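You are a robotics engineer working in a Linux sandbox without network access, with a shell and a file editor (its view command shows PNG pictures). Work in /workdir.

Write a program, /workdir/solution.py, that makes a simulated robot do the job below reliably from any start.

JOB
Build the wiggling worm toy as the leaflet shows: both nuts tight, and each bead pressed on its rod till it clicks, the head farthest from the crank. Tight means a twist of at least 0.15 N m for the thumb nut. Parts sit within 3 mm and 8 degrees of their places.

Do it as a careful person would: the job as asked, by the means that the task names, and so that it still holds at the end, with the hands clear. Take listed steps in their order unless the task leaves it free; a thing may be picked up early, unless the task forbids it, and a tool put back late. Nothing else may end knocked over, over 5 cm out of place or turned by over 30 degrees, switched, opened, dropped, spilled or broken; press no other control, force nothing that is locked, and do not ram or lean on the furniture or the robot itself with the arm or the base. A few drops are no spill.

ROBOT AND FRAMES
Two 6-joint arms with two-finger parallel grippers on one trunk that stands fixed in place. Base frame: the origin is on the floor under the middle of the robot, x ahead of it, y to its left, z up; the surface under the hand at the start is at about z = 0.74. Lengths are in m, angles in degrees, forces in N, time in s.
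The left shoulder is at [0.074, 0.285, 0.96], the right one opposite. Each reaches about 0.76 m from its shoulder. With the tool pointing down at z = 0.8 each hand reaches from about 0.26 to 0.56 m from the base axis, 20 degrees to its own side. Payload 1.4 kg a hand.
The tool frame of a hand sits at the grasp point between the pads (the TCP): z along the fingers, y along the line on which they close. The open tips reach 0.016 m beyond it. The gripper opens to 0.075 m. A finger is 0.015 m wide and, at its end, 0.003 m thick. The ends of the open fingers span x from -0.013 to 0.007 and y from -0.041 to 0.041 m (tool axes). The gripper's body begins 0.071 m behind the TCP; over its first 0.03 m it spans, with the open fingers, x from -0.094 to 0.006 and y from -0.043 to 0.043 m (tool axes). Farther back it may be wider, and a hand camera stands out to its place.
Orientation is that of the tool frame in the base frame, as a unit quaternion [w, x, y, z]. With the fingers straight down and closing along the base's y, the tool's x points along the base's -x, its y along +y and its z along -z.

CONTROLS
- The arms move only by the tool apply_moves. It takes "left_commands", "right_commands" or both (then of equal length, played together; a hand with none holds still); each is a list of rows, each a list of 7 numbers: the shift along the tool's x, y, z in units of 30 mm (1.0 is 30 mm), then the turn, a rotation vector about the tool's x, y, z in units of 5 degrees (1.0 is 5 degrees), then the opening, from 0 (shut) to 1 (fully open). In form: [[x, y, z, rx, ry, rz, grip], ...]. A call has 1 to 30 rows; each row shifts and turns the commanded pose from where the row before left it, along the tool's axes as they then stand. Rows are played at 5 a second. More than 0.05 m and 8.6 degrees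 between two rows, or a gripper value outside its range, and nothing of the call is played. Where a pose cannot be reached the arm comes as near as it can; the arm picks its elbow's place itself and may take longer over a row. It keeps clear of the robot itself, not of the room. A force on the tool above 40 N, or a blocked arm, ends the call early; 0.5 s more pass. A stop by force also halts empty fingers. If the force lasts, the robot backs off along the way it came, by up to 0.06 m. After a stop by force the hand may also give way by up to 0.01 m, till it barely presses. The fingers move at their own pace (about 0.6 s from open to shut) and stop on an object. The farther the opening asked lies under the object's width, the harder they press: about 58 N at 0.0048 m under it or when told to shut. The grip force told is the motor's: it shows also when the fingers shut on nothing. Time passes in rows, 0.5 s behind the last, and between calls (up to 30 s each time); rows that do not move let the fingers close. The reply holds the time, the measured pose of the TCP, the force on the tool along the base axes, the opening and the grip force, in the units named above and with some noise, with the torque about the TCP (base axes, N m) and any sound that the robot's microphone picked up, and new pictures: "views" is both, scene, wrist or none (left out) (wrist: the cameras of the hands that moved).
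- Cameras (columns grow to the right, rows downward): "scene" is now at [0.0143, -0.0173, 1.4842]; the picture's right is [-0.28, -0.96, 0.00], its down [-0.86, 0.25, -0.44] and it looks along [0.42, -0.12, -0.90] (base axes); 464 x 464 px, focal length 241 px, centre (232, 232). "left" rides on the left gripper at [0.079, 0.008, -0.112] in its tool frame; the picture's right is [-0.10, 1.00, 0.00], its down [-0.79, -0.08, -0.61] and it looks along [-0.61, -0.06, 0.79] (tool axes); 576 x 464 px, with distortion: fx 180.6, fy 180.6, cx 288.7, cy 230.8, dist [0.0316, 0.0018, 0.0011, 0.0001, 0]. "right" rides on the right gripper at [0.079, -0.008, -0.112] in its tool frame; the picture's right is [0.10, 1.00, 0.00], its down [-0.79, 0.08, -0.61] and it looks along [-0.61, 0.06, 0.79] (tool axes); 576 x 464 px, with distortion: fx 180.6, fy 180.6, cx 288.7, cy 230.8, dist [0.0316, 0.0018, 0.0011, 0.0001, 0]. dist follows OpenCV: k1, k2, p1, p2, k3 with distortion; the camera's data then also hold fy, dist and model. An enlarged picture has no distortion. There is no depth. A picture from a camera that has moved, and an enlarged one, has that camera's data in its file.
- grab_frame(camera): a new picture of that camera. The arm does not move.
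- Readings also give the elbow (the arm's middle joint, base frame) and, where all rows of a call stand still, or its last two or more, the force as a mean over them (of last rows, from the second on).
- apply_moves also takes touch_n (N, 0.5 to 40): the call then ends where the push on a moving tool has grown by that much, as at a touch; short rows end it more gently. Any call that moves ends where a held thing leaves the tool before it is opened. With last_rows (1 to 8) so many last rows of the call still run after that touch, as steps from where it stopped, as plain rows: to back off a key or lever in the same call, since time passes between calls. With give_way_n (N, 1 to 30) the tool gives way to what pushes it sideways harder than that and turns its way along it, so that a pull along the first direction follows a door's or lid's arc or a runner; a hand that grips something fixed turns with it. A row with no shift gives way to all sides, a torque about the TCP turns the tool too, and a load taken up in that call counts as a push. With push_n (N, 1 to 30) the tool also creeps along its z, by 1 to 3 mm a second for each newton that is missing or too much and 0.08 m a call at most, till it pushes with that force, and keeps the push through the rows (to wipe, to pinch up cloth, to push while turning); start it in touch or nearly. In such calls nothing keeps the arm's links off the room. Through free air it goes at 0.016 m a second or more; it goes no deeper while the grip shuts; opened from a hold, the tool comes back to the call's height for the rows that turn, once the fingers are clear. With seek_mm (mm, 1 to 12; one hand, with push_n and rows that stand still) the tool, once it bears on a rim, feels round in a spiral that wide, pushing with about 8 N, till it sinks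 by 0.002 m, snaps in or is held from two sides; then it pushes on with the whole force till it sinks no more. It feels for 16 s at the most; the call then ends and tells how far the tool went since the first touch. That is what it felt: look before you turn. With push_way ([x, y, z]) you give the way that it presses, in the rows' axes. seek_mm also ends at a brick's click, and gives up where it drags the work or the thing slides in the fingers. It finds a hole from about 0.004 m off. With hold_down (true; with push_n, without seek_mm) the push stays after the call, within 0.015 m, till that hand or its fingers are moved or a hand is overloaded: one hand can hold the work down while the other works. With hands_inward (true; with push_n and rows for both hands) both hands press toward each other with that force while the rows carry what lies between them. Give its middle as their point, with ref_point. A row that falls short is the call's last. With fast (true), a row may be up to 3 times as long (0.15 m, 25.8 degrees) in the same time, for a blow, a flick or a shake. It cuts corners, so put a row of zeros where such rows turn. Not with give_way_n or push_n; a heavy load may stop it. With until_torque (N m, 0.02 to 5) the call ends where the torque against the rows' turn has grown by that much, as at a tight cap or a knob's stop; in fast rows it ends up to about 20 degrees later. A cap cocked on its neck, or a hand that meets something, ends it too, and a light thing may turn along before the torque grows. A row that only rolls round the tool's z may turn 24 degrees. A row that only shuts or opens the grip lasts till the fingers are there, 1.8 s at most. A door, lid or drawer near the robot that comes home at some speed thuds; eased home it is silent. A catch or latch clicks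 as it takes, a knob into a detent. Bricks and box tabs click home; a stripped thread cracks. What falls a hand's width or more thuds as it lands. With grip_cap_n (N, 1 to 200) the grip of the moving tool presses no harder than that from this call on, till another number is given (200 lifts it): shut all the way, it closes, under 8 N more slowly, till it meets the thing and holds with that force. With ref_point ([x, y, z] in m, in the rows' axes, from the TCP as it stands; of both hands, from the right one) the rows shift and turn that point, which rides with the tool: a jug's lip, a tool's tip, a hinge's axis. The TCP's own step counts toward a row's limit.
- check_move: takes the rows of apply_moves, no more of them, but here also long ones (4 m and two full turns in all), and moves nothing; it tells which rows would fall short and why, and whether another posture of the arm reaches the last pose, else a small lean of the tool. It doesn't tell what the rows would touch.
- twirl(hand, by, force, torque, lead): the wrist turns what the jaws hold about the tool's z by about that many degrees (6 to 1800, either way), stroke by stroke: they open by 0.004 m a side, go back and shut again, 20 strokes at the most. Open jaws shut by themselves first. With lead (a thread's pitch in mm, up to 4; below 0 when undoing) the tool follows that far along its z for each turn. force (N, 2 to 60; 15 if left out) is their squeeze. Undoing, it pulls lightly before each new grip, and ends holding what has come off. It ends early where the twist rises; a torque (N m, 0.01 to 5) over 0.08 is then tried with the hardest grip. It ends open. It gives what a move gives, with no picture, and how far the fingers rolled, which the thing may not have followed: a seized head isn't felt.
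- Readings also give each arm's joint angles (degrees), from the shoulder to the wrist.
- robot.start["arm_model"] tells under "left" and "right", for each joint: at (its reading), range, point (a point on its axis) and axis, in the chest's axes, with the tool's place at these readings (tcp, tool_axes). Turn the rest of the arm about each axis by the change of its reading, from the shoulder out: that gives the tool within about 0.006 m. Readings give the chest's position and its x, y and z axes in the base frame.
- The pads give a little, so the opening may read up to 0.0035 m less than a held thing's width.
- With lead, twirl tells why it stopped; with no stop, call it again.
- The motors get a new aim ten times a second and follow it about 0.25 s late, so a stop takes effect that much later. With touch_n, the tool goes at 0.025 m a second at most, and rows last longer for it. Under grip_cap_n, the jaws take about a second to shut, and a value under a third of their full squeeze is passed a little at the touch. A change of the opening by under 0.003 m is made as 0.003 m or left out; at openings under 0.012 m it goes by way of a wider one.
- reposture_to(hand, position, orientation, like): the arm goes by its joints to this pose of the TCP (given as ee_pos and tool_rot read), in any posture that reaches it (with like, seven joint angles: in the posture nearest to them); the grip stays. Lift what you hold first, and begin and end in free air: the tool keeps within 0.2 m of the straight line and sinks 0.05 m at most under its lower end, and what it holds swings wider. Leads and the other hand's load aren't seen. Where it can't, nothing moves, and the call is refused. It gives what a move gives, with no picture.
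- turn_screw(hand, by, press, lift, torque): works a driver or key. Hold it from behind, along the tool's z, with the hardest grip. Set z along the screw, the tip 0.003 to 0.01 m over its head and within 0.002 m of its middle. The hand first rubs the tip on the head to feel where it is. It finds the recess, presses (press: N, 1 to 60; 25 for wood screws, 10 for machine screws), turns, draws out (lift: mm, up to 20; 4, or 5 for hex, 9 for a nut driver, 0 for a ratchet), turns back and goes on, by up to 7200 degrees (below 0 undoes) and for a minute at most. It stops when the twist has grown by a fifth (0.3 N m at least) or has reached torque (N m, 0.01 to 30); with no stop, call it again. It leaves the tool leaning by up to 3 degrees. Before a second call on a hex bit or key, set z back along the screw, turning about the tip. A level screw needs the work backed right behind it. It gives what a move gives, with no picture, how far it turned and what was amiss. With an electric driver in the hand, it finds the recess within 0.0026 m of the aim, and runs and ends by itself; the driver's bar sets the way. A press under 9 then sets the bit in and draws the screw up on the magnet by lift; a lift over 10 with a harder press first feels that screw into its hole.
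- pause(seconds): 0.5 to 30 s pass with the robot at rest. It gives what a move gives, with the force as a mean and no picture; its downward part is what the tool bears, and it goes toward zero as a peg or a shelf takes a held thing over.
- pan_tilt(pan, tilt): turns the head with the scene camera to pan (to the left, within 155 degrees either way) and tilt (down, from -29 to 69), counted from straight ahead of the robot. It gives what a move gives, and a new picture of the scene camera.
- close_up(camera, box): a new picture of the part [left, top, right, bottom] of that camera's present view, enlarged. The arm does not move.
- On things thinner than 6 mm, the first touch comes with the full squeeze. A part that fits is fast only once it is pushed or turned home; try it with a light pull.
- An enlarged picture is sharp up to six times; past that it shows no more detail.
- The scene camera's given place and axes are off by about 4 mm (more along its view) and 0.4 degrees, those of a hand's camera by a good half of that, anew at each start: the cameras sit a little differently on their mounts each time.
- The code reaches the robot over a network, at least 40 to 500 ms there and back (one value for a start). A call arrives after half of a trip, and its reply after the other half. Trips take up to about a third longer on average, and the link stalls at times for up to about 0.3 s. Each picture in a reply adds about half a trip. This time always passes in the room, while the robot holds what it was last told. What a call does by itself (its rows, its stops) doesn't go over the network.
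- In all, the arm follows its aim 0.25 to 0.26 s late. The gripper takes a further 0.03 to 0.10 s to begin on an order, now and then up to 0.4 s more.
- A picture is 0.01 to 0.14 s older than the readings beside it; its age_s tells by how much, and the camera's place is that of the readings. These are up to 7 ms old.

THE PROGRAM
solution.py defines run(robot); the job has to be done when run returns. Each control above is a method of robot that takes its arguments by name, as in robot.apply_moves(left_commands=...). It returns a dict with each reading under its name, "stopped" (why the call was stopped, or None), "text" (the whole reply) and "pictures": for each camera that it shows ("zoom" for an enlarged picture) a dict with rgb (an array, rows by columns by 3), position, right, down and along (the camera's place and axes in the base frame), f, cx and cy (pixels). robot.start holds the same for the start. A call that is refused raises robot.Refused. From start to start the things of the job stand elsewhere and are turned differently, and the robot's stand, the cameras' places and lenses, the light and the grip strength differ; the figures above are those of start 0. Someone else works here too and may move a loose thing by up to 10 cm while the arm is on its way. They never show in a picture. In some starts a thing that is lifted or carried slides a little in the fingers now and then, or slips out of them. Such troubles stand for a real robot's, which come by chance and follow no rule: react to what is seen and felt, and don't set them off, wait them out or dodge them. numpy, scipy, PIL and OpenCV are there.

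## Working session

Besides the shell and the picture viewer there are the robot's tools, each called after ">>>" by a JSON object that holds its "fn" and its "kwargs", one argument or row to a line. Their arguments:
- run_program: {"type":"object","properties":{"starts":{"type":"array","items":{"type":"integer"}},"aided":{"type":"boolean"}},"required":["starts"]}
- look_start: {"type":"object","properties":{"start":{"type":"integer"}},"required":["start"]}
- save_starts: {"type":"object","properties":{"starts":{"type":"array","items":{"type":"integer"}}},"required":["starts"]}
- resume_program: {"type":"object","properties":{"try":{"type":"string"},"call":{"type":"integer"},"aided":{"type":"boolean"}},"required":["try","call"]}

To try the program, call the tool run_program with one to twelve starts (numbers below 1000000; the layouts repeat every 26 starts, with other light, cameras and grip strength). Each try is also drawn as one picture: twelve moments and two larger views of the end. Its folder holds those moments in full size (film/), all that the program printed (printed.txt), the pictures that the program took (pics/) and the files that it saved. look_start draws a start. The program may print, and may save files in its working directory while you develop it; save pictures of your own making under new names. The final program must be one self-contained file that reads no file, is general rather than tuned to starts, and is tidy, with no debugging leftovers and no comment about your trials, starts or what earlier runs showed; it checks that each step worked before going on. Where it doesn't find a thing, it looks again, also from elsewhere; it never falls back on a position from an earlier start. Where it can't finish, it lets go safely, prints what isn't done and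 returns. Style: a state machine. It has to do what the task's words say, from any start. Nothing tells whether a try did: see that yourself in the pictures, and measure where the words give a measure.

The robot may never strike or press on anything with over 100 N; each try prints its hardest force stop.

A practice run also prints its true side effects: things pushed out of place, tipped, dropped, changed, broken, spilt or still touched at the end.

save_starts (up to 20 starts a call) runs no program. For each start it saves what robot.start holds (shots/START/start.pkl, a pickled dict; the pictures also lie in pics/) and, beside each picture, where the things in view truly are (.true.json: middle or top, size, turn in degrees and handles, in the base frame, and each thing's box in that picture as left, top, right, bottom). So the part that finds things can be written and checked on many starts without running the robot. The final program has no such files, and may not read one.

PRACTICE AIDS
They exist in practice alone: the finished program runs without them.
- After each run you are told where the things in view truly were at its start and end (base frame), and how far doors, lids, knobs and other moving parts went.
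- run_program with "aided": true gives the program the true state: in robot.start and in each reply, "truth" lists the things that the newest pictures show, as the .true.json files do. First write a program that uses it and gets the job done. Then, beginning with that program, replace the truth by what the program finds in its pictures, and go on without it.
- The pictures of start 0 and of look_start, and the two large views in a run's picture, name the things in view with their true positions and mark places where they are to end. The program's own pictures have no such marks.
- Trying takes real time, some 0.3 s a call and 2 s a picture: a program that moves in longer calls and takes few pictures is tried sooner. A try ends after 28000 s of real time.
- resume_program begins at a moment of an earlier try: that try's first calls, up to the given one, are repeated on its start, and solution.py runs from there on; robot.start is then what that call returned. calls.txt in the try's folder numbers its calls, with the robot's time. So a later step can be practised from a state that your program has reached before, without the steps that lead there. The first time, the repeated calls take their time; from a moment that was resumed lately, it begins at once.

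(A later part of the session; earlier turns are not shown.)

>>> {"fn": "run_program", "kwargs": {
  "starts": [52,54,56,61,70,77,65,60,69,73,58,66]
}}

```text
start 52: the program ran to its end; ended at 1405 s after 1023 calls; force stops 0; side effects: none; picture: runs/027_start52/film.png
truly, at the start (base frame, m): guide bar middle [0.215, -0.063, 0.758], turned -90.0 degrees; grass card middle [0.46, -0.063, 0.773], turned -90.0 degrees; push rod middle [0.27, 0.204, 0.791], turned -90.0 degrees; push rod middle [0.32, 0.204, 0.791], turned -90.0 degrees; push rod middle [0.37, 0.204, 0.791], turned -90.0 degrees; push rod middle [0.42, 0.204, 0.791], turned -90.0 degrees; push rod middle [0.27, 0.156, 0.791], turned -90.0 degrees; push rod middle [0.32, 0.156, 0.791], turned -90.0 degrees; push rod middle [0.37, 0.156, 0.791], turned -90.0 degrees; push rod middle [0.42, 0.156, 0.791], turned -90.0 degrees; thumb nut middle [0.277, -0.093, 0.755], turned 32.0 degrees; thumb nut middle [0.184, -0.257, 0.755], turned -65.0 degrees; head bead middle [0.346, -0.449, 0.753], turned 133.0 degrees; body bead middle [0.261, -0.27, 0.762], turned 123.0 degrees; body bead middle [0.43, -0.363, 0.762], turned -90.0 degrees; body bead middle [0.285, -0.16, 0.762], turned 21.0 degrees
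truly, at the end (base frame, m): guide bar middle [0.357, -0.057, 0.832], turned -92.0 degrees; grass card middle [0.325, -0.056, 0.784], turned -92.0 degrees; push rod middle [0.359, 0.019, 0.854], turned -121.0 degrees; push rod middle [0.36, 0.047, 0.857], turned -92.0 degrees; push rod middle [0.358, -0.043, 0.845], turned -107.0 degrees; push rod middle [0.354, -0.104, 0.854], turned -138.0 degrees; push rod middle [0.352, -0.162, 0.854], turned -122.0 degrees; push rod middle [0.358, -0.012, 0.848], turned -122.0 degrees; push rod middle [0.357, -0.073, 0.848], turned -92.0 degrees; push rod middle [0.353, -0.132, 0.857], turned -122.0 degrees; thumb nut middle [0.362, 0.089, 0.847], turned 50.0 degrees; thumb nut middle [0.351, -0.203, 0.847], turned 33.0 degrees; head bead middle [0.346, -0.449, 0.753], turned 133.0 degrees; body bead middle [0.359, -0.043, 0.885], turned 136.0 degrees; body bead middle [0.43, -0.363, 0.762], turned -90.0 degrees; body bead middle [0.351, -0.106, 0.893], turned -60.0 degrees
approach: the left arm can't get where it has to
press: the bead doesn't click
Not done: grey bead on rod 8, blue bead on rod 3, blue bead on rod 5, blue bead on rod 7, head on rod 1

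start 54: the program ran to its end; ended at 2080 s after 1409 calls; force stops 0; side effects: wig bead5 on the floor; picture: runs/027_start54/film.png
truly, at the start (base frame, m): guide bar middle [0.315, -0.063, 0.758], turned -90.0 degrees; grass card middle [0.56, -0.063, 0.773], turned -90.0 degrees; push rod middle [0.37, 0.204, 0.791], turned -90.0 degrees; push rod middle [0.42, 0.204, 0.791], turned -90.0 degrees; push rod middle [0.47, 0.204, 0.791], turned -90.0 degrees; push rod middle [0.52, 0.204, 0.791], turned -90.0 degrees; push rod middle [0.37, 0.156, 0.791], turned -90.0 degrees; push rod middle [0.42, 0.156, 0.791], turned -90.0 degrees; push rod middle [0.47, 0.156, 0.791], turned -90.0 degrees; push rod middle [0.52, 0.156, 0.791], turned -90.0 degrees; thumb nut middle [0.257, 0.048, 0.752], turned -163.0 degrees; thumb nut middle [0.252, -0.164, 0.746], turned 134.0 degrees; head bead middle [0.575, -0.445, 0.753], turned -39.0 degrees; body bead middle [0.279, -0.302, 0.762], turned 29.0 degrees; body bead middle [0.53, -0.363, 0.762], turned -90.0 degrees; body bead middle [0.363, -0.223, 0.762], turned -81.0 degrees
truly, at the end (base frame, m): guide bar middle [0.443, -0.063, 0.832], turned -86.0 degrees; grass card middle [0.411, -0.065, 0.784], turned -86.0 degrees; push rod middle [0.434, 0.043, 0.855], turned -101.0 degrees; push rod middle [0.439, 0.012, 0.849], turned -102.0 degrees; push rod middle [0.441, -0.049, 0.847], turned -101.0 degrees; push rod middle [0.443, -0.079, 0.853], turned -101.0 degrees; push rod middle [0.449, -0.168, 0.849], turned -131.0 degrees; push rod middle [0.447, -0.138, 0.855], turned -119.0 degrees; push rod middle [0.439, -0.018, 0.846], turned -127.0 degrees; push rod middle [0.446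, -0.109, 0.857], turned -120.0 degrees; thumb nut middle [0.433, 0.083, 0.847], turned 101.0 degrees; thumb nut middle [0.452, -0.208, 0.847], turned 117.0 degrees; head bead middle [0.575, -0.445, 0.753], turned -39.0 degrees; body bead middle [0.278, -0.301, 0.762], turned 28.0 degrees; body bead middle [0.53, -0.363, 0.762], turned -90.0 degrees; body bead middle [0.441, 0.014, 0.888], turned -54.0 degrees
take: the fingers missed the part
approach: the right arm can't get where it has to
press: the bead isn't on its rod
insert: the part doesn't go in
insert: the part doesn't go in
insert: the part doesn't go in
insert: the part doesn't go in
insert: the part doesn't go in
Not done: grey bead on rod 2, grey bead on rod 4, grey bead on rod 6, grey bead on rod 8, blue bead on rod 3, blue bead on rod 5, blue bead on rod 7, head on rod 1

start 56: the program ran to its end; ended at 437 s after 233 calls; force stops 0; side effects: none; picture: runs/027_start56/film.png
truly, at the start (base frame, m): guide bar middle [0.306, 0.125, 0.755], turned -90.0 degrees; grass card middle [0.61, 0.037, 0.773], turned -90.0 degrees; push rod middle [0.42, 0.304, 0.791], turned -90.0 degrees; push rod middle [0.47, 0.304, 0.791], turned -90.0 degrees; push rod middle [0.52, 0.304, 0.791], turned -90.0 degrees; push rod middle [0.57, 0.304, 0.791], turned -90.0 degrees; push rod middle [0.42, 0.256, 0.791], turned -90.0 degrees; push rod middle [0.47, 0.256, 0.791], turned -90.0 degrees; push rod middle [0.52, 0.256, 0.791], turned -90.0 degrees; push rod middle [0.57, 0.256, 0.791], turned -90.0 degrees; thumb nut middle [0.427, -0.027, 0.755], turned -107.0 degrees; thumb nut middle [0.357, -0.099, 0.755], turned 82.0 degrees; head bead middle [0.553, -0.309, 0.753], turned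 -49.0 degrees; body bead middle [0.423, 0.044, 0.762], turned -41.0 degrees; body bead middle [0.58, -0.263, 0.762], turned -90.0 degrees; body bead middle [0.403, -0.222, 0.762], turned 77.0 degrees
truly, at the end (base frame, m): guide bar middle [0.306, 0.125, 0.755], turned -90.0 degrees; grass card middle [0.61, 0.027, 0.773], turned -90.0 degrees; push rod middle [0.42, 0.304, 0.791], turned -90.0 degrees; push rod middle [0.42, 0.256, 0.791], turned -90.0 degrees; push rod middle [0.57, 0.256, 0.791], turned -90.0 degrees; thumb nut middle [0.427, -0.027, 0.755], turned -107.0 degrees; thumb nut middle [0.357, -0.099, 0.755], turned 82.0 degrees; head bead middle [0.553, -0.309, 0.753], turned -49.0 degrees; body bead middle [0.423, 0.044, 0.762], turned -41.0 degrees; body bead middle [0.58, -0.263, 0.762], turned -90.0 degrees; body bead middle [0.403, -0.222, 0.762], turned 77.0 degrees; body bead middle [0.336, -0.351, 0.753], turned 120.0 degrees; body bead middle [0.42, -0.13, 0.762], turned -108.0 degrees; body bead middle [0.577, -0.175, 0.762], turned 170.0 degrees; body bead middle [0.462, -0.278, 0.762], turned 178.0 degrees
Not done: grass card, guide bar, thumb nut 1, thumb nut 2, push rod 8, push rod 7, push rod 6, push rod 5, push rod 4, push rod 3, push rod 2, push rod 1, grey bead on rod 2, grey bead on rod 4, grey bead on rod 6, grey bead on rod 8, blue bead on rod 3, blue bead on rod 5, blue bead on rod 7, head on rod 1

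start 61: the program ran to its end; ended at 209 s after 158 calls; force stops 0; side effects: none; picture: runs/027_start61/film.png
truly, at the start (base frame, m): guide bar middle [0.415, -0.063, 0.758], turned -90.0 degrees; grass card middle [0.66, -0.063, 0.773], turned -90.0 degrees; push rod middle [0.47, 0.204, 0.791], turned -90.0 degrees; push rod middle [0.52, 0.204, 0.791], turned -90.0 degrees; push rod middle [0.57, 0.204, 0.791], turned -90.0 degrees; push rod middle [0.62, 0.204, 0.791], turned -90.0 degrees; push rod middle [0.47, 0.156, 0.791], turned -90.0 degrees; push rod middle [0.52, 0.156, 0.791], turned -90.0 degrees; push rod middle [0.57, 0.156, 0.791], turned -90.0 degrees; push rod middle [0.62, 0.156, 0.791], turned -90.0 degrees; thumb nut middle [0.48, -0.048, 0.755], turned -168.0 degrees; thumb nut middle [0.357, -0.084, 0.752], turned -154.0 degrees; head bead middle [0.561, -0.465, 0.753], turned 171.0 degrees; body bead middle [0.462, -0.331, 0.762], turned -93.0 degrees; body bead middle [0.63, -0.363, 0.762], turned -90.0 degrees; body bead middle [0.352, -0.231, 0.753], turned 53.0 degrees
truly, at the end (base frame, m): guide bar middle [0.416, -0.063, 0.758], turned -90.0 degrees; grass card middle [0.663, -0.064, 0.774], turned -90.0 degrees; push rod middle [0.471, 0.204, 0.791], turned -90.0 degrees; push rod middle [0.521, 0.204, 0.791], turned -90.0 degrees; push rod middle [0.571, 0.204, 0.791], turned -90.0 degrees; push rod middle [0.621, 0.204, 0.791], turned -90.0 degrees; push rod middle [0.471, 0.156, 0.791], turned -90.0 degrees; push rod middle [0.521, 0.156, 0.791], turned -90.0 degrees; push rod middle [0.571, 0.156, 0.791], turned -90.0 degrees; push rod middle [0.621, 0.156, 0.791], turned -90.0 degrees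; thumb nut middle [0.481, -0.048, 0.755], turned -168.0 degrees; thumb nut middle [0.357, -0.084, 0.752], turned -155.0 degrees; head bead middle [0.561, -0.465, 0.753], turned 171.0 degrees; body bead middle [0.464, -0.331, 0.762], turned -93.0 degrees; body bead middle [0.632, -0.363, 0.762], turned -90.0 degrees; body bead middle [0.352, -0.231, 0.753], turned 53.0 degrees
take: the fingers missed the part
take: the fingers missed the part
Not done: grass card, guide bar, thumb nut 1, thumb nut 2, push rod 8, push rod 7, push rod 6, push rod 5, push rod 4, push rod 3, push rod 2, push rod 1, grey bead on rod 2, grey bead on rod 4, grey bead on rod 6, grey bead on rod 8, blue bead on rod 3, blue bead on rod 5, blue bead on rod 7, head on rod 1

start 70: the program ran to its end; ended at 89 s after 93 calls; force stops 0; side effects: none; picture: runs/027_start70/film.png
truly, at the start (base frame, m): guide bar middle [0.415, -0.013, 0.758], turned -90.0 degrees; grass card middle [0.66, -0.013, 0.773], turned -90.0 degrees; push rod middle [0.47, 0.254, 0.791], turned -90.0 degrees; push rod middle [0.52, 0.254, 0.791], turned -90.0 degrees; push rod middle [0.57, 0.254, 0.791], turned -90.0 degrees; push rod middle [0.62, 0.254, 0.791], turned -90.0 degrees; push rod middle [0.47, 0.206, 0.791], turned -90.0 degrees; push rod middle [0.52, 0.206, 0.791], turned -90.0 degrees; push rod middle [0.57, 0.206, 0.791], turned -90.0 degrees; push rod middle [0.62, 0.206, 0.791], turned -90.0 degrees; thumb nut middle [0.352, 0.052, 0.746], turned -23.0 degrees; thumb nut middle [0.36, -0.098, 0.753], turned 34.0 degrees; head bead middle [0.548, -0.394, 0.753], turned 140.0 degrees; body bead middle [0.417, -0.212, 0.762], turned 149.0 degrees; body bead middle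 [0.481, -0.198, 0.762], turned -126.0 degrees; body bead middle [0.477, -0.359, 0.753], turned -8.0 degrees
truly, at the end (base frame, m): guide bar middle [0.417, -0.013, 0.758], turned -90.0 degrees; grass card middle [0.662, -0.012, 0.774], turned -90.0 degrees; push rod middle [0.472, 0.254, 0.791], turned -90.0 degrees; push rod middle [0.522, 0.254, 0.791], turned -90.0 degrees; push rod middle [0.572, 0.254, 0.791], turned -90.0 degrees; push rod middle [0.622, 0.254, 0.791], turned -90.0 degrees; push rod middle [0.472, 0.206, 0.791], turned -90.0 degrees; push rod middle [0.522, 0.206, 0.791], turned -90.0 degrees; push rod middle [0.572, 0.206, 0.791], turned -90.0 degrees; push rod middle [0.622, 0.206, 0.791], turned -90.0 degrees; thumb nut middle [0.352, 0.052, 0.746], turned -23.0 degrees; thumb nut middle [0.361, -0.098, 0.752], turned 32.0 degrees; head bead middle [0.548, -0.394, 0.753], turned 140.0 degrees; body bead middle [0.42, -0.212, 0.762], turned 149.0 degrees; body bead middle [0.633, -0.313, 0.762], turned -90.0 degrees; body bead middle [0.484, -0.198, 0.762], turned -126.0 degrees
take: the fingers missed the part
Not done: grass card, guide bar, thumb nut 1, thumb nut 2, push rod 8, push rod 7, push rod 6, push rod 5, push rod 4, push rod 3, push rod 2, push rod 1, grey bead on rod 2, grey bead on rod 4, grey bead on rod 6, grey bead on rod 8, blue bead on rod 3, blue bead on rod 5, blue bead on rod 7, head on rod 1

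start 77: the program ran to its end; ended at 624 s after 401 calls; force stops 0; side effects: none; picture: runs/027_start77/film.png
truly, at the start (base frame, m): guide bar middle [0.265, -0.013, 0.758], turned -90.0 degrees; grass card middle [0.51, -0.013, 0.773], turned -90.0 degrees; push rod middle [0.32, 0.254, 0.791], turned -90.0 degrees; push rod middle [0.37, 0.254, 0.791], turned -90.0 degrees; push rod middle [0.42, 0.254, 0.791], turned -90.0 degrees; push rod middle [0.47, 0.254, 0.791], turned -90.0 degrees; push rod middle [0.32, 0.206, 0.791], turned -90.0 degrees; push rod middle [0.37, 0.206, 0.791], turned -90.0 degrees; push rod middle [0.42, 0.206, 0.791], turned -90.0 degrees; push rod middle [0.47, 0.206, 0.791], turned -90.0 degrees; thumb nut middle [0.208, 0.057, 0.752], turned -77.0 degrees; thumb nut middle [0.243, -0.209, 0.755], turned 153.0 degrees; head bead middle [0.392, -0.376, 0.753], turned -179.0 degrees; body bead middle [0.314, -0.164, 0.762], turned -29.0 degrees; body bead middle [0.48, -0.313, 0.762], turned -90.0 degrees; body bead middle [0.253, -0.291, 0.762], turned 151.0 degrees
truly, at the end (base frame, m): guide bar middle [0.404, -0.012, 0.832], turned -88.0 degrees; grass card middle [0.372, -0.012, 0.784], turned -88.0 degrees; push rod middle [0.32, 0.254, 0.791], turned -90.0 degrees; push rod middle [0.37, 0.254, 0.791], turned -90.0 degrees; push rod middle [0.42, 0.254, 0.791], turned -90.0 degrees; push rod middle [0.32, 0.206, 0.791], turned -90.0 degrees; push rod middle [0.37, 0.206, 0.791], turned -90.0 degrees; push rod middle [0.47, 0.206, 0.791], turned -90.0 degrees; thumb nut middle [0.208, 0.057, 0.752], turned -77.0 degrees; thumb nut middle [0.399, 0.134, 0.847], turned -125.0 degrees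; head bead middle [0.392, -0.376, 0.753], turned -179.0 degrees; body bead middle [0.314, -0.164, 0.762], turned -29.0 degrees; body bead middle [0.48, -0.313, 0.762], turned -90.0 degrees; body bead middle [0.253, -0.291, 0.762], turned 151.0 degrees; body bead middle [0.282, -0.377, 0.753], turned -115.0 degrees; body bead middle [0.363, -0.215, 0.762], turned -94.0 degrees
Not done: thumb nut 2, push rod 8, push rod 7, push rod 6, push rod 5, push rod 4, push rod 3, push rod 2, push rod 1, grey bead on rod 2, grey bead on rod 4, grey bead on rod 6, grey bead on rod 8, blue bead on rod 3, blue bead on rod 5, blue bead on rod 7, head on rod 1

start 65: the program ran to its end; ended at 2091 s after 1375 calls; force stops 0; side effects: none; picture: runs/027_start65/film.png
truly, at the start (base frame, m): guide bar middle [0.365, 0.087, 0.758], turned -90.0 degrees; grass card middle [0.61, 0.087, 0.773], turned -90.0 degrees; push rod middle [0.42, 0.354, 0.791], turned -90.0 degrees; push rod middle [0.47, 0.354, 0.791], turned -90.0 degrees; push rod middle [0.52, 0.354, 0.791], turned -90.0 degrees; push rod middle [0.57, 0.354, 0.791], turned -90.0 degrees; push rod middle [0.42, 0.306, 0.791], turned -90.0 degrees; push rod middle [0.47, 0.306, 0.791], turned -90.0 degrees; push rod middle [0.52, 0.306, 0.791], turned -90.0 degrees; push rod middle [0.57, 0.306, 0.791], turned -90.0 degrees; thumb nut middle [0.422, 0.142, 0.755], turned -82.0 degrees; thumb nut middle [0.335, -0.176, 0.755], turned -22.0 degrees; head bead middle [0.523, -0.261, 0.753], turned -144.0 degrees; body bead middle [0.413, 0.059, 0.762], turned 121.0 degrees; body bead middle [0.58, -0.213, 0.762], turned -90.0 degrees; body bead middle [0.446, -0.177, 0.762], turned -127.0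 degrees
truly, at the end (base frame, m): guide bar middle [0.541, 0.079, 0.832], turned -104.0 degrees; grass card middle [0.51, 0.087, 0.784], turned -104.0 degrees; push rod middle [0.567, 0.18, 0.857], turned 145.0 degrees; push rod middle [0.545, 0.093, 0.845], turned -108.0 degrees; push rod middle [0.536, 0.066, 0.848], turned -119.0 degrees; push rod middle [0.529, 0.037, 0.854], turned -119.0 degrees; push rod middle [0.557, 0.151, 0.854], turned -90.0 degrees; push rod middle [0.55, 0.122, 0.848], turned -119.0 degrees; push rod middle [0.522, 0.008, 0.858], turned -119.0 degrees; push rod middle [0.514, -0.023, 0.854], turned -119.0 degrees; thumb nut middle [0.576, 0.221, 0.847], turned -81.0 degrees; thumb nut middle [0.505, -0.062, 0.847], turned -88.0 degrees; head bead middle [0.568, 0.18, 0.897], turned -104.0 degrees; body bead middle [0.546, 0.093, 0.885], turned 129.0 degrees; body bead middle [0.548, 0.12, 0.888], turned -45.0 degrees; body bead middle [0.527, 0.04, 0.893], turned -96.0 degrees
The toy is built.

start 60: the program ran to its end; ended at 1039 s after 658 calls; force stops 7, the hardest at 52 N; side effects: none; picture: runs/027_start60/film.png
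truly, at the start (base frame, m): guide bar middle [0.265, 0.094, 0.758], turned -93.0 degrees; grass card middle [0.51, 0.037, 0.773], turned -90.0 degrees; push rod middle [0.32, 0.304, 0.791], turned -90.0 degrees; push rod middle [0.37, 0.304, 0.791], turned -90.0 degrees; push rod middle [0.42, 0.304, 0.791], turned -90.0 degrees; push rod middle [0.47, 0.304, 0.791], turned -90.0 degrees; push rod middle [0.32, 0.256, 0.791], turned -90.0 degrees; push rod middle [0.37, 0.256, 0.791], turned -90.0 degrees; push rod middle [0.42, 0.256, 0.791], turned -90.0 degrees; push rod middle [0.47, 0.256, 0.791], turned -90.0 degrees; thumb nut middle [0.209, 0.084, 0.753], turned 101.0 degrees; thumb nut middle [0.276, -0.137, 0.755], turned 62.0 degrees; head bead middle [0.222, -0.357, 0.753], turned 164.0 degrees; body bead middle [0.59, -0.22, 0.762], turned -93.0 degrees; body bead middle [0.48, -0.263, 0.762], turned -90.0 degrees; body bead middle [0.196, -0.195, 0.753], turned 111.0 degrees
truly, at the end (base frame, m): guide bar middle [0.323, 0.017, 0.832], turned -117.0 degrees; grass card middle [0.295, 0.033, 0.784], turned -117.0 degrees; push rod middle [0.321, 0.307, 0.791], turned -90.0 degrees; push rod middle [0.371, 0.307, 0.791], turned -90.0 degrees; push rod middle [0.421, 0.307, 0.791], turned -90.0 degrees; push rod middle [0.471, 0.306, 0.791], turned -90.0 degrees; push rod middle [0.321, 0.259, 0.791], turned -90.0 degrees; push rod middle [0.371, 0.259, 0.791], turned -90.0 degrees; push rod middle [0.421, 0.259, 0.791], turned -90.0 degrees; push rod middle [0.471, 0.258, 0.791], turned -90.0 degrees; thumb nut middle [0.203, 0.09, 0.751], turned 106.0 degrees; thumb nut middle [0.391, 0.148, 0.847], turned 24.0 degrees; head bead middle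 [0.222, -0.357, 0.753], turned 164.0 degrees; body bead middle [0.59, -0.218, 0.762], turned -93.0 degrees; body bead middle [0.48, -0.261, 0.762], turned -90.0 degrees; body bead middle [0.196, -0.195, 0.753], turned 111.0 degrees
tighten: the nut isn't tight yet
approach: the right arm can't get where it has to
approach: the right arm can't get where it has to
approach: the right arm can't get where it has to
approach: the right arm can't get where it has to
approach: the left arm can't get where it has to
approach: the right arm can't get where it has to
approach: the right arm can't get where it has to
approach: the right arm can't get where it has to
approach: the right arm can't get where it has to
approach: the right arm can't get where it has to
approach: the right arm can't get where it has to
approach: the right arm can't get where it has to
approach: the right arm can't get where it has to
approach: the left arm can't get where it has to
Not done: thumb nut 2, push rod 8, push rod 7, push rod 6, push rod 5, push rod 4, push rod 3, push rod 2, push rod 1, grey bead on rod 2, grey bead on rod 4, grey bead on rod 6, grey bead on rod 8, blue bead on rod 3, blue bead on rod 5, blue bead on rod 7, head on rod 1

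start 69: the program ran to its end; ended at 2380 s after 1706 calls; force stops 0; side effects: none; picture: runs/027_start69/film.png
truly, at the start (base frame, m): guide bar middle [0.365, -0.063, 0.758], turned -90.0 degrees; grass card middle [0.61, -0.063, 0.773], turned -90.0 degrees; push rod middle [0.42, 0.204, 0.791], turned -90.0 degrees; push rod middle [0.47, 0.204, 0.791], turned -90.0 degrees; push rod middle [0.52, 0.204, 0.791], turned -90.0 degrees; push rod middle [0.57, 0.204, 0.791], turned -90.0 degrees; push rod middle [0.42, 0.156, 0.791], turned -90.0 degrees; push rod middle [0.47, 0.156, 0.791], turned -90.0 degrees; push rod middle [0.52, 0.156, 0.791], turned -90.0 degrees; push rod middle [0.57, 0.156, 0.791], turned -90.0 degrees; thumb nut middle [0.419, 0.04, 0.755], turned -108.0 degrees; thumb nut middle [0.41, -0.206, 0.755], turned 5.0 degrees; head bead middle [0.457, -0.409, 0.753], turned -133.0 degrees; body bead middle [0.324, -0.26, 0.762], turned 131.0 degrees; body bead middle [0.58, -0.363, 0.762], turned -90.0 degrees; body bead middle [0.483, -0.256, 0.762], turned 172.0 degrees
truly, at the end (base frame, m): guide bar middle [0.507, -0.058, 0.832], turned -94.0 degrees; grass card middle [0.475, -0.055, 0.784], turned -95.0 degrees; push rod middle [0.516, 0.046, 0.857], turned -95.0 degrees; push rod middle [0.512, 0.017, 0.854], turned -108.0 degrees; push rod middle [0.51, -0.013, 0.848], turned -110.0 degrees; push rod middle [0.507, -0.073, 0.848], turned -110.0 degrees; push rod middle [0.498, -0.162, 0.854], turned -110.0 degrees; push rod middle [0.501, -0.132, 0.857], turned -124.0 degrees; push rod middle [0.505, -0.104, 0.854], turned -139.0 degrees; push rod middle [0.509, -0.043, 0.845], turned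 -110.0 degrees; thumb nut middle [0.519, 0.088, 0.847], turned -113.0 degrees; thumb nut middle [0.496, -0.203, 0.847], turned -19.0 degrees; head bead middle [0.457, -0.409, 0.753], turned -133.0 degrees; body bead middle [0.51, -0.043, 0.885], turned 156.0 degrees; body bead middle [0.579, -0.363, 0.762], turned -90.0 degrees; body bead middle [0.482, -0.256, 0.762], turned 171.0 degrees
insert: the part doesn't go in
set_down: the part can't be set down
set_down: the part can't be set down
set_down: the part can't be set down
insert: the part doesn't go in
insert: the part doesn't go in
insert: the part doesn't go in
insert: the part doesn't go in
insert: the part doesn't go in
Not done: grey bead on rod 6, grey bead on rod 8, blue bead on rod 3, blue bead on rod 5, blue bead on rod 7, head on rod 1

start 73: the program ran to its end; ended at 1667 s after 1335 calls; force stops 0; side effects: none; picture: runs/027_start73/film.png
truly, at the start (base frame, m): guide bar middle [0.365, -0.063, 0.758], turned -90.0 degrees; grass card middle [0.61, -0.063, 0.773], turned -90.0 degrees; push rod middle [0.42, 0.204, 0.791], turned -90.0 degrees; push rod middle [0.47, 0.204, 0.791], turned -90.0 degrees; push rod middle [0.52, 0.204, 0.791], turned -90.0 degrees; push rod middle [0.57, 0.204, 0.791], turned -90.0 degrees; push rod middle [0.42, 0.156, 0.791], turned -90.0 degrees; push rod middle [0.47, 0.156, 0.791], turned -90.0 degrees; push rod middle [0.52, 0.156, 0.791], turned -90.0 degrees; push rod middle [0.57, 0.156, 0.791], turned -90.0 degrees; thumb nut middle [0.309, -0.089, 0.753], turned -167.0 degrees; thumb nut middle [0.639, -0.336, 0.755], turned -122.0 degrees; head bead middle [0.628, -0.384, 0.762], turned 65.0 degrees; body bead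 middle [0.418, -0.205, 0.762], turned -166.0 degrees; body bead middle [0.338, -0.352, 0.762], turned -105.0 degrees; body bead middle [0.385, -0.363, 0.762], turned -90.0 degrees
truly, at the end (base frame, m): guide bar middle [0.507, -0.06, 0.832], turned -90.0 degrees; grass card middle [0.476, -0.06, 0.784], turned -90.0 degrees; push rod middle [0.506, 0.044, 0.857], turned 29.0 degrees; push rod middle [0.506, 0.014, 0.854], turned -107.0 degrees; push rod middle [0.508, -0.015, 0.848], turned -105.0 degrees; push rod middle [0.508, -0.075, 0.848], turned -120.0 degrees; push rod middle [0.506, -0.165, 0.854], turned -113.0 degrees; push rod middle [0.508, -0.135, 0.857], turned -120.0 degrees; push rod middle [0.508, -0.104, 0.854], turned -105.0 degrees; push rod middle [0.506, -0.045, 0.845], turned -103.0 degrees; thumb nut middle [0.506, -0.206, 0.847], turned 113.0 degrees; thumb nut middle [0.508, 0.086, 0.847], turned -90.0 degrees; head bead middle [0.504, 0.042, 0.897], turned -90.0 degrees; body bead middle [0.504, 0.012, 0.893], turned -137.0 degrees; body bead middle [0.511, -0.014, 0.887], turned -19.0 degrees; body bead middle [0.511, -0.102, 0.894], turned -43.0 degrees
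The toy is built.

start 58: the program ran to its end; ended at 922 s after 793 calls; force stops 0; side effects: none; picture: runs/027_start58/film.png
truly, at the start (base frame, m): guide bar middle [0.353, -0.019, 0.758], turned 89.0 degrees; grass card middle [0.61, -0.113, 0.773], turned -90.0 degrees; push rod middle [0.42, 0.154, 0.791], turned -90.0 degrees; push rod middle [0.47, 0.154, 0.791], turned -90.0 degrees; push rod middle [0.52, 0.154, 0.791], turned -90.0 degrees; push rod middle [0.57, 0.154, 0.791], turned -90.0 degrees; push rod middle [0.42, 0.106, 0.791], turned -90.0 degrees; push rod middle [0.47, 0.106, 0.791], turned -90.0 degrees; push rod middle [0.52, 0.106, 0.791], turned -90.0 degrees; push rod middle [0.57, 0.106, 0.791], turned -90.0 degrees; thumb nut middle [0.32, -0.22, 0.755], turned 172.0 degrees; thumb nut middle [0.433, -0.054, 0.755], turned 30.0 degrees; head bead middle [0.632, -0.485, 0.753], turned -167.0 degrees; body bead middle [0.334, -0.313, 0.762], turned -31.0 degrees; body bead middle [0.58, -0.413, 0.762], turned -90.0 degrees; body bead middle [0.43, -0.134, 0.762], turned -114.0 degrees
truly, at the end (base frame, m): guide bar middle [0.346, -0.023, 0.758], turned 88.0 degrees; grass card middle [0.463, -0.117, 0.784], turned -91.0 degrees; push rod middle [0.41, 0.149, 0.791], turned -91.0 degrees; push rod middle [0.461, 0.149, 0.791], turned -91.0 degrees; push rod middle [0.511, 0.148, 0.791], turned -91.0 degrees; push rod middle [0.561, 0.148, 0.791], turned -91.0 degrees; push rod middle [0.41, 0.101, 0.791], turned -91.0 degrees; push rod middle [0.46, 0.101, 0.791], turned -90.0 degrees; push rod middle [0.51, 0.1, 0.791], turned -91.0 degrees; push rod middle [0.56, 0.1, 0.791], turned -91.0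 degrees; thumb nut middle [0.311, -0.224, 0.755], turned 171.0 degrees; thumb nut middle [0.426, -0.059, 0.755], turned 30.0 degrees; head bead middle [0.632, -0.485, 0.753], turned -167.0 degrees; body bead middle [0.321, -0.317, 0.762], turned -31.0 degrees; body bead middle [0.566, -0.419, 0.762], turned -91.0 degrees; body bead middle [0.42, -0.139, 0.762], turned -116.0 degrees
insert: the part doesn't go in
set_down: the part can't be set down
insert: the part doesn't go in
insert: the part doesn't go in
insert: the part doesn't go in
Not done: grass card, guide bar, thumb nut 1, thumb nut 2, push rod 8, push rod 7, push rod 6, push rod 5, push rod 4, push rod 3, push rod 2, push rod 1, grey bead on rod 2, grey bead on rod 4, grey bead on rod 6, grey bead on rod 8, blue bead on rod 3, blue bead on rod 5, blue bead on rod 7, head on rod 1

start 66: the program ran to its end; ended at 1528 s after 1139 calls; force stops 0; side effects: none; picture: runs/027_start66/film.png
truly, at the start (base frame, m): guide bar middle [0.26, -0.009, 0.758], turned 88.0 degrees; grass card middle [0.51, -0.113, 0.773], turned -90.0 degrees; push rod middle [0.32, 0.154, 0.791], turned -90.0 degrees; push rod middle [0.37, 0.154, 0.791], turned -90.0 degrees; push rod middle [0.42, 0.154, 0.791], turned -90.0 degrees; push rod middle [0.47, 0.154, 0.791], turned -90.0 degrees; push rod middle [0.32, 0.106, 0.791], turned -90.0 degrees; push rod middle [0.37, 0.106, 0.791], turned -90.0 degrees; push rod middle [0.42, 0.106, 0.791], turned -90.0 degrees; push rod middle [0.47, 0.106, 0.791], turned -90.0 degrees; thumb nut middle [0.207, -0.235, 0.752], turned 137.0 degrees; thumb nut middle [0.321, -0.297, 0.755], turned -166.0 degrees; head bead middle [0.379, -0.412,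 0.762], turned -150.0 degrees; body bead middle [0.389, -0.32, 0.762], turned 60.0 degrees; body bead middle [0.48, -0.413, 0.762], turned -90.0 degrees; body bead middle [0.321, -0.079, 0.762], turned -108.0 degrees
truly, at the end (base frame, m): guide bar middle [0.406, -0.114, 0.832], turned 90.0 degrees; grass card middle [0.374, -0.113, 0.784], turned -90.0 degrees; push rod middle [0.408, -0.158, 0.854], turned -135.0 degrees; push rod middle [0.405, -0.008, 0.857], turned -105.0 degrees; push rod middle [0.405, -0.04, 0.854], turned -124.0 degrees; push rod middle [0.406, -0.069, 0.848], turned -119.0 degrees; push rod middle [0.406, -0.218, 0.854], turned -135.0 degrees; push rod middle [0.405, -0.189, 0.857], turned -135.0 degrees; push rod middle [0.407, -0.129, 0.848], turned -120.0 degrees; push rod middle [0.407, -0.099, 0.846], turned -119.0 degrees; thumb nut middle [0.407, -0.259, 0.847], turned 51.0 degrees; thumb nut middle [0.406, 0.033, 0.847], turned -127.0 degrees; head bead middle [0.379, -0.412, 0.762], turned -150.0 degrees; body bead middle [0.41, -0.158, 0.894], turned -21.0 degrees; body bead middle [0.48, -0.413, 0.762], turned -90.0 degrees; body bead middle [0.404, -0.041, 0.894], turned -112.0 degrees
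insert: the right arm can't get where it has to
insert: the right arm can't get where it has to
insert: the right arm can't get where it has to
Not done: grey bead on rod 8, blue bead on rod 3, blue bead on rod 5, blue bead on rod 7, head on rod 1
```

```bash
cd /workdir && ls && wc -l src/*.py && tail -3 /tmp/mem.txt
```

```text
exp
pics
runs
shots
solution.py
src
src_025
src_old
start0
tools
v
   347 src/arm.py
    66 src/bead.py
   110 src/dev.py
   332 src/find.py
   126 src/fit.py
     7 src/head.py
   608 src/job.py
   160 src/kin.py
   178 src/kit.py
   187 src/plan.py
   190 src/view.py
  2311 total
Mem:            3984         328        3691          13         176        3655
Mem:            3984         324        3699          13         168        3660
Mem:            3984         325        3699          13         169        3659
```

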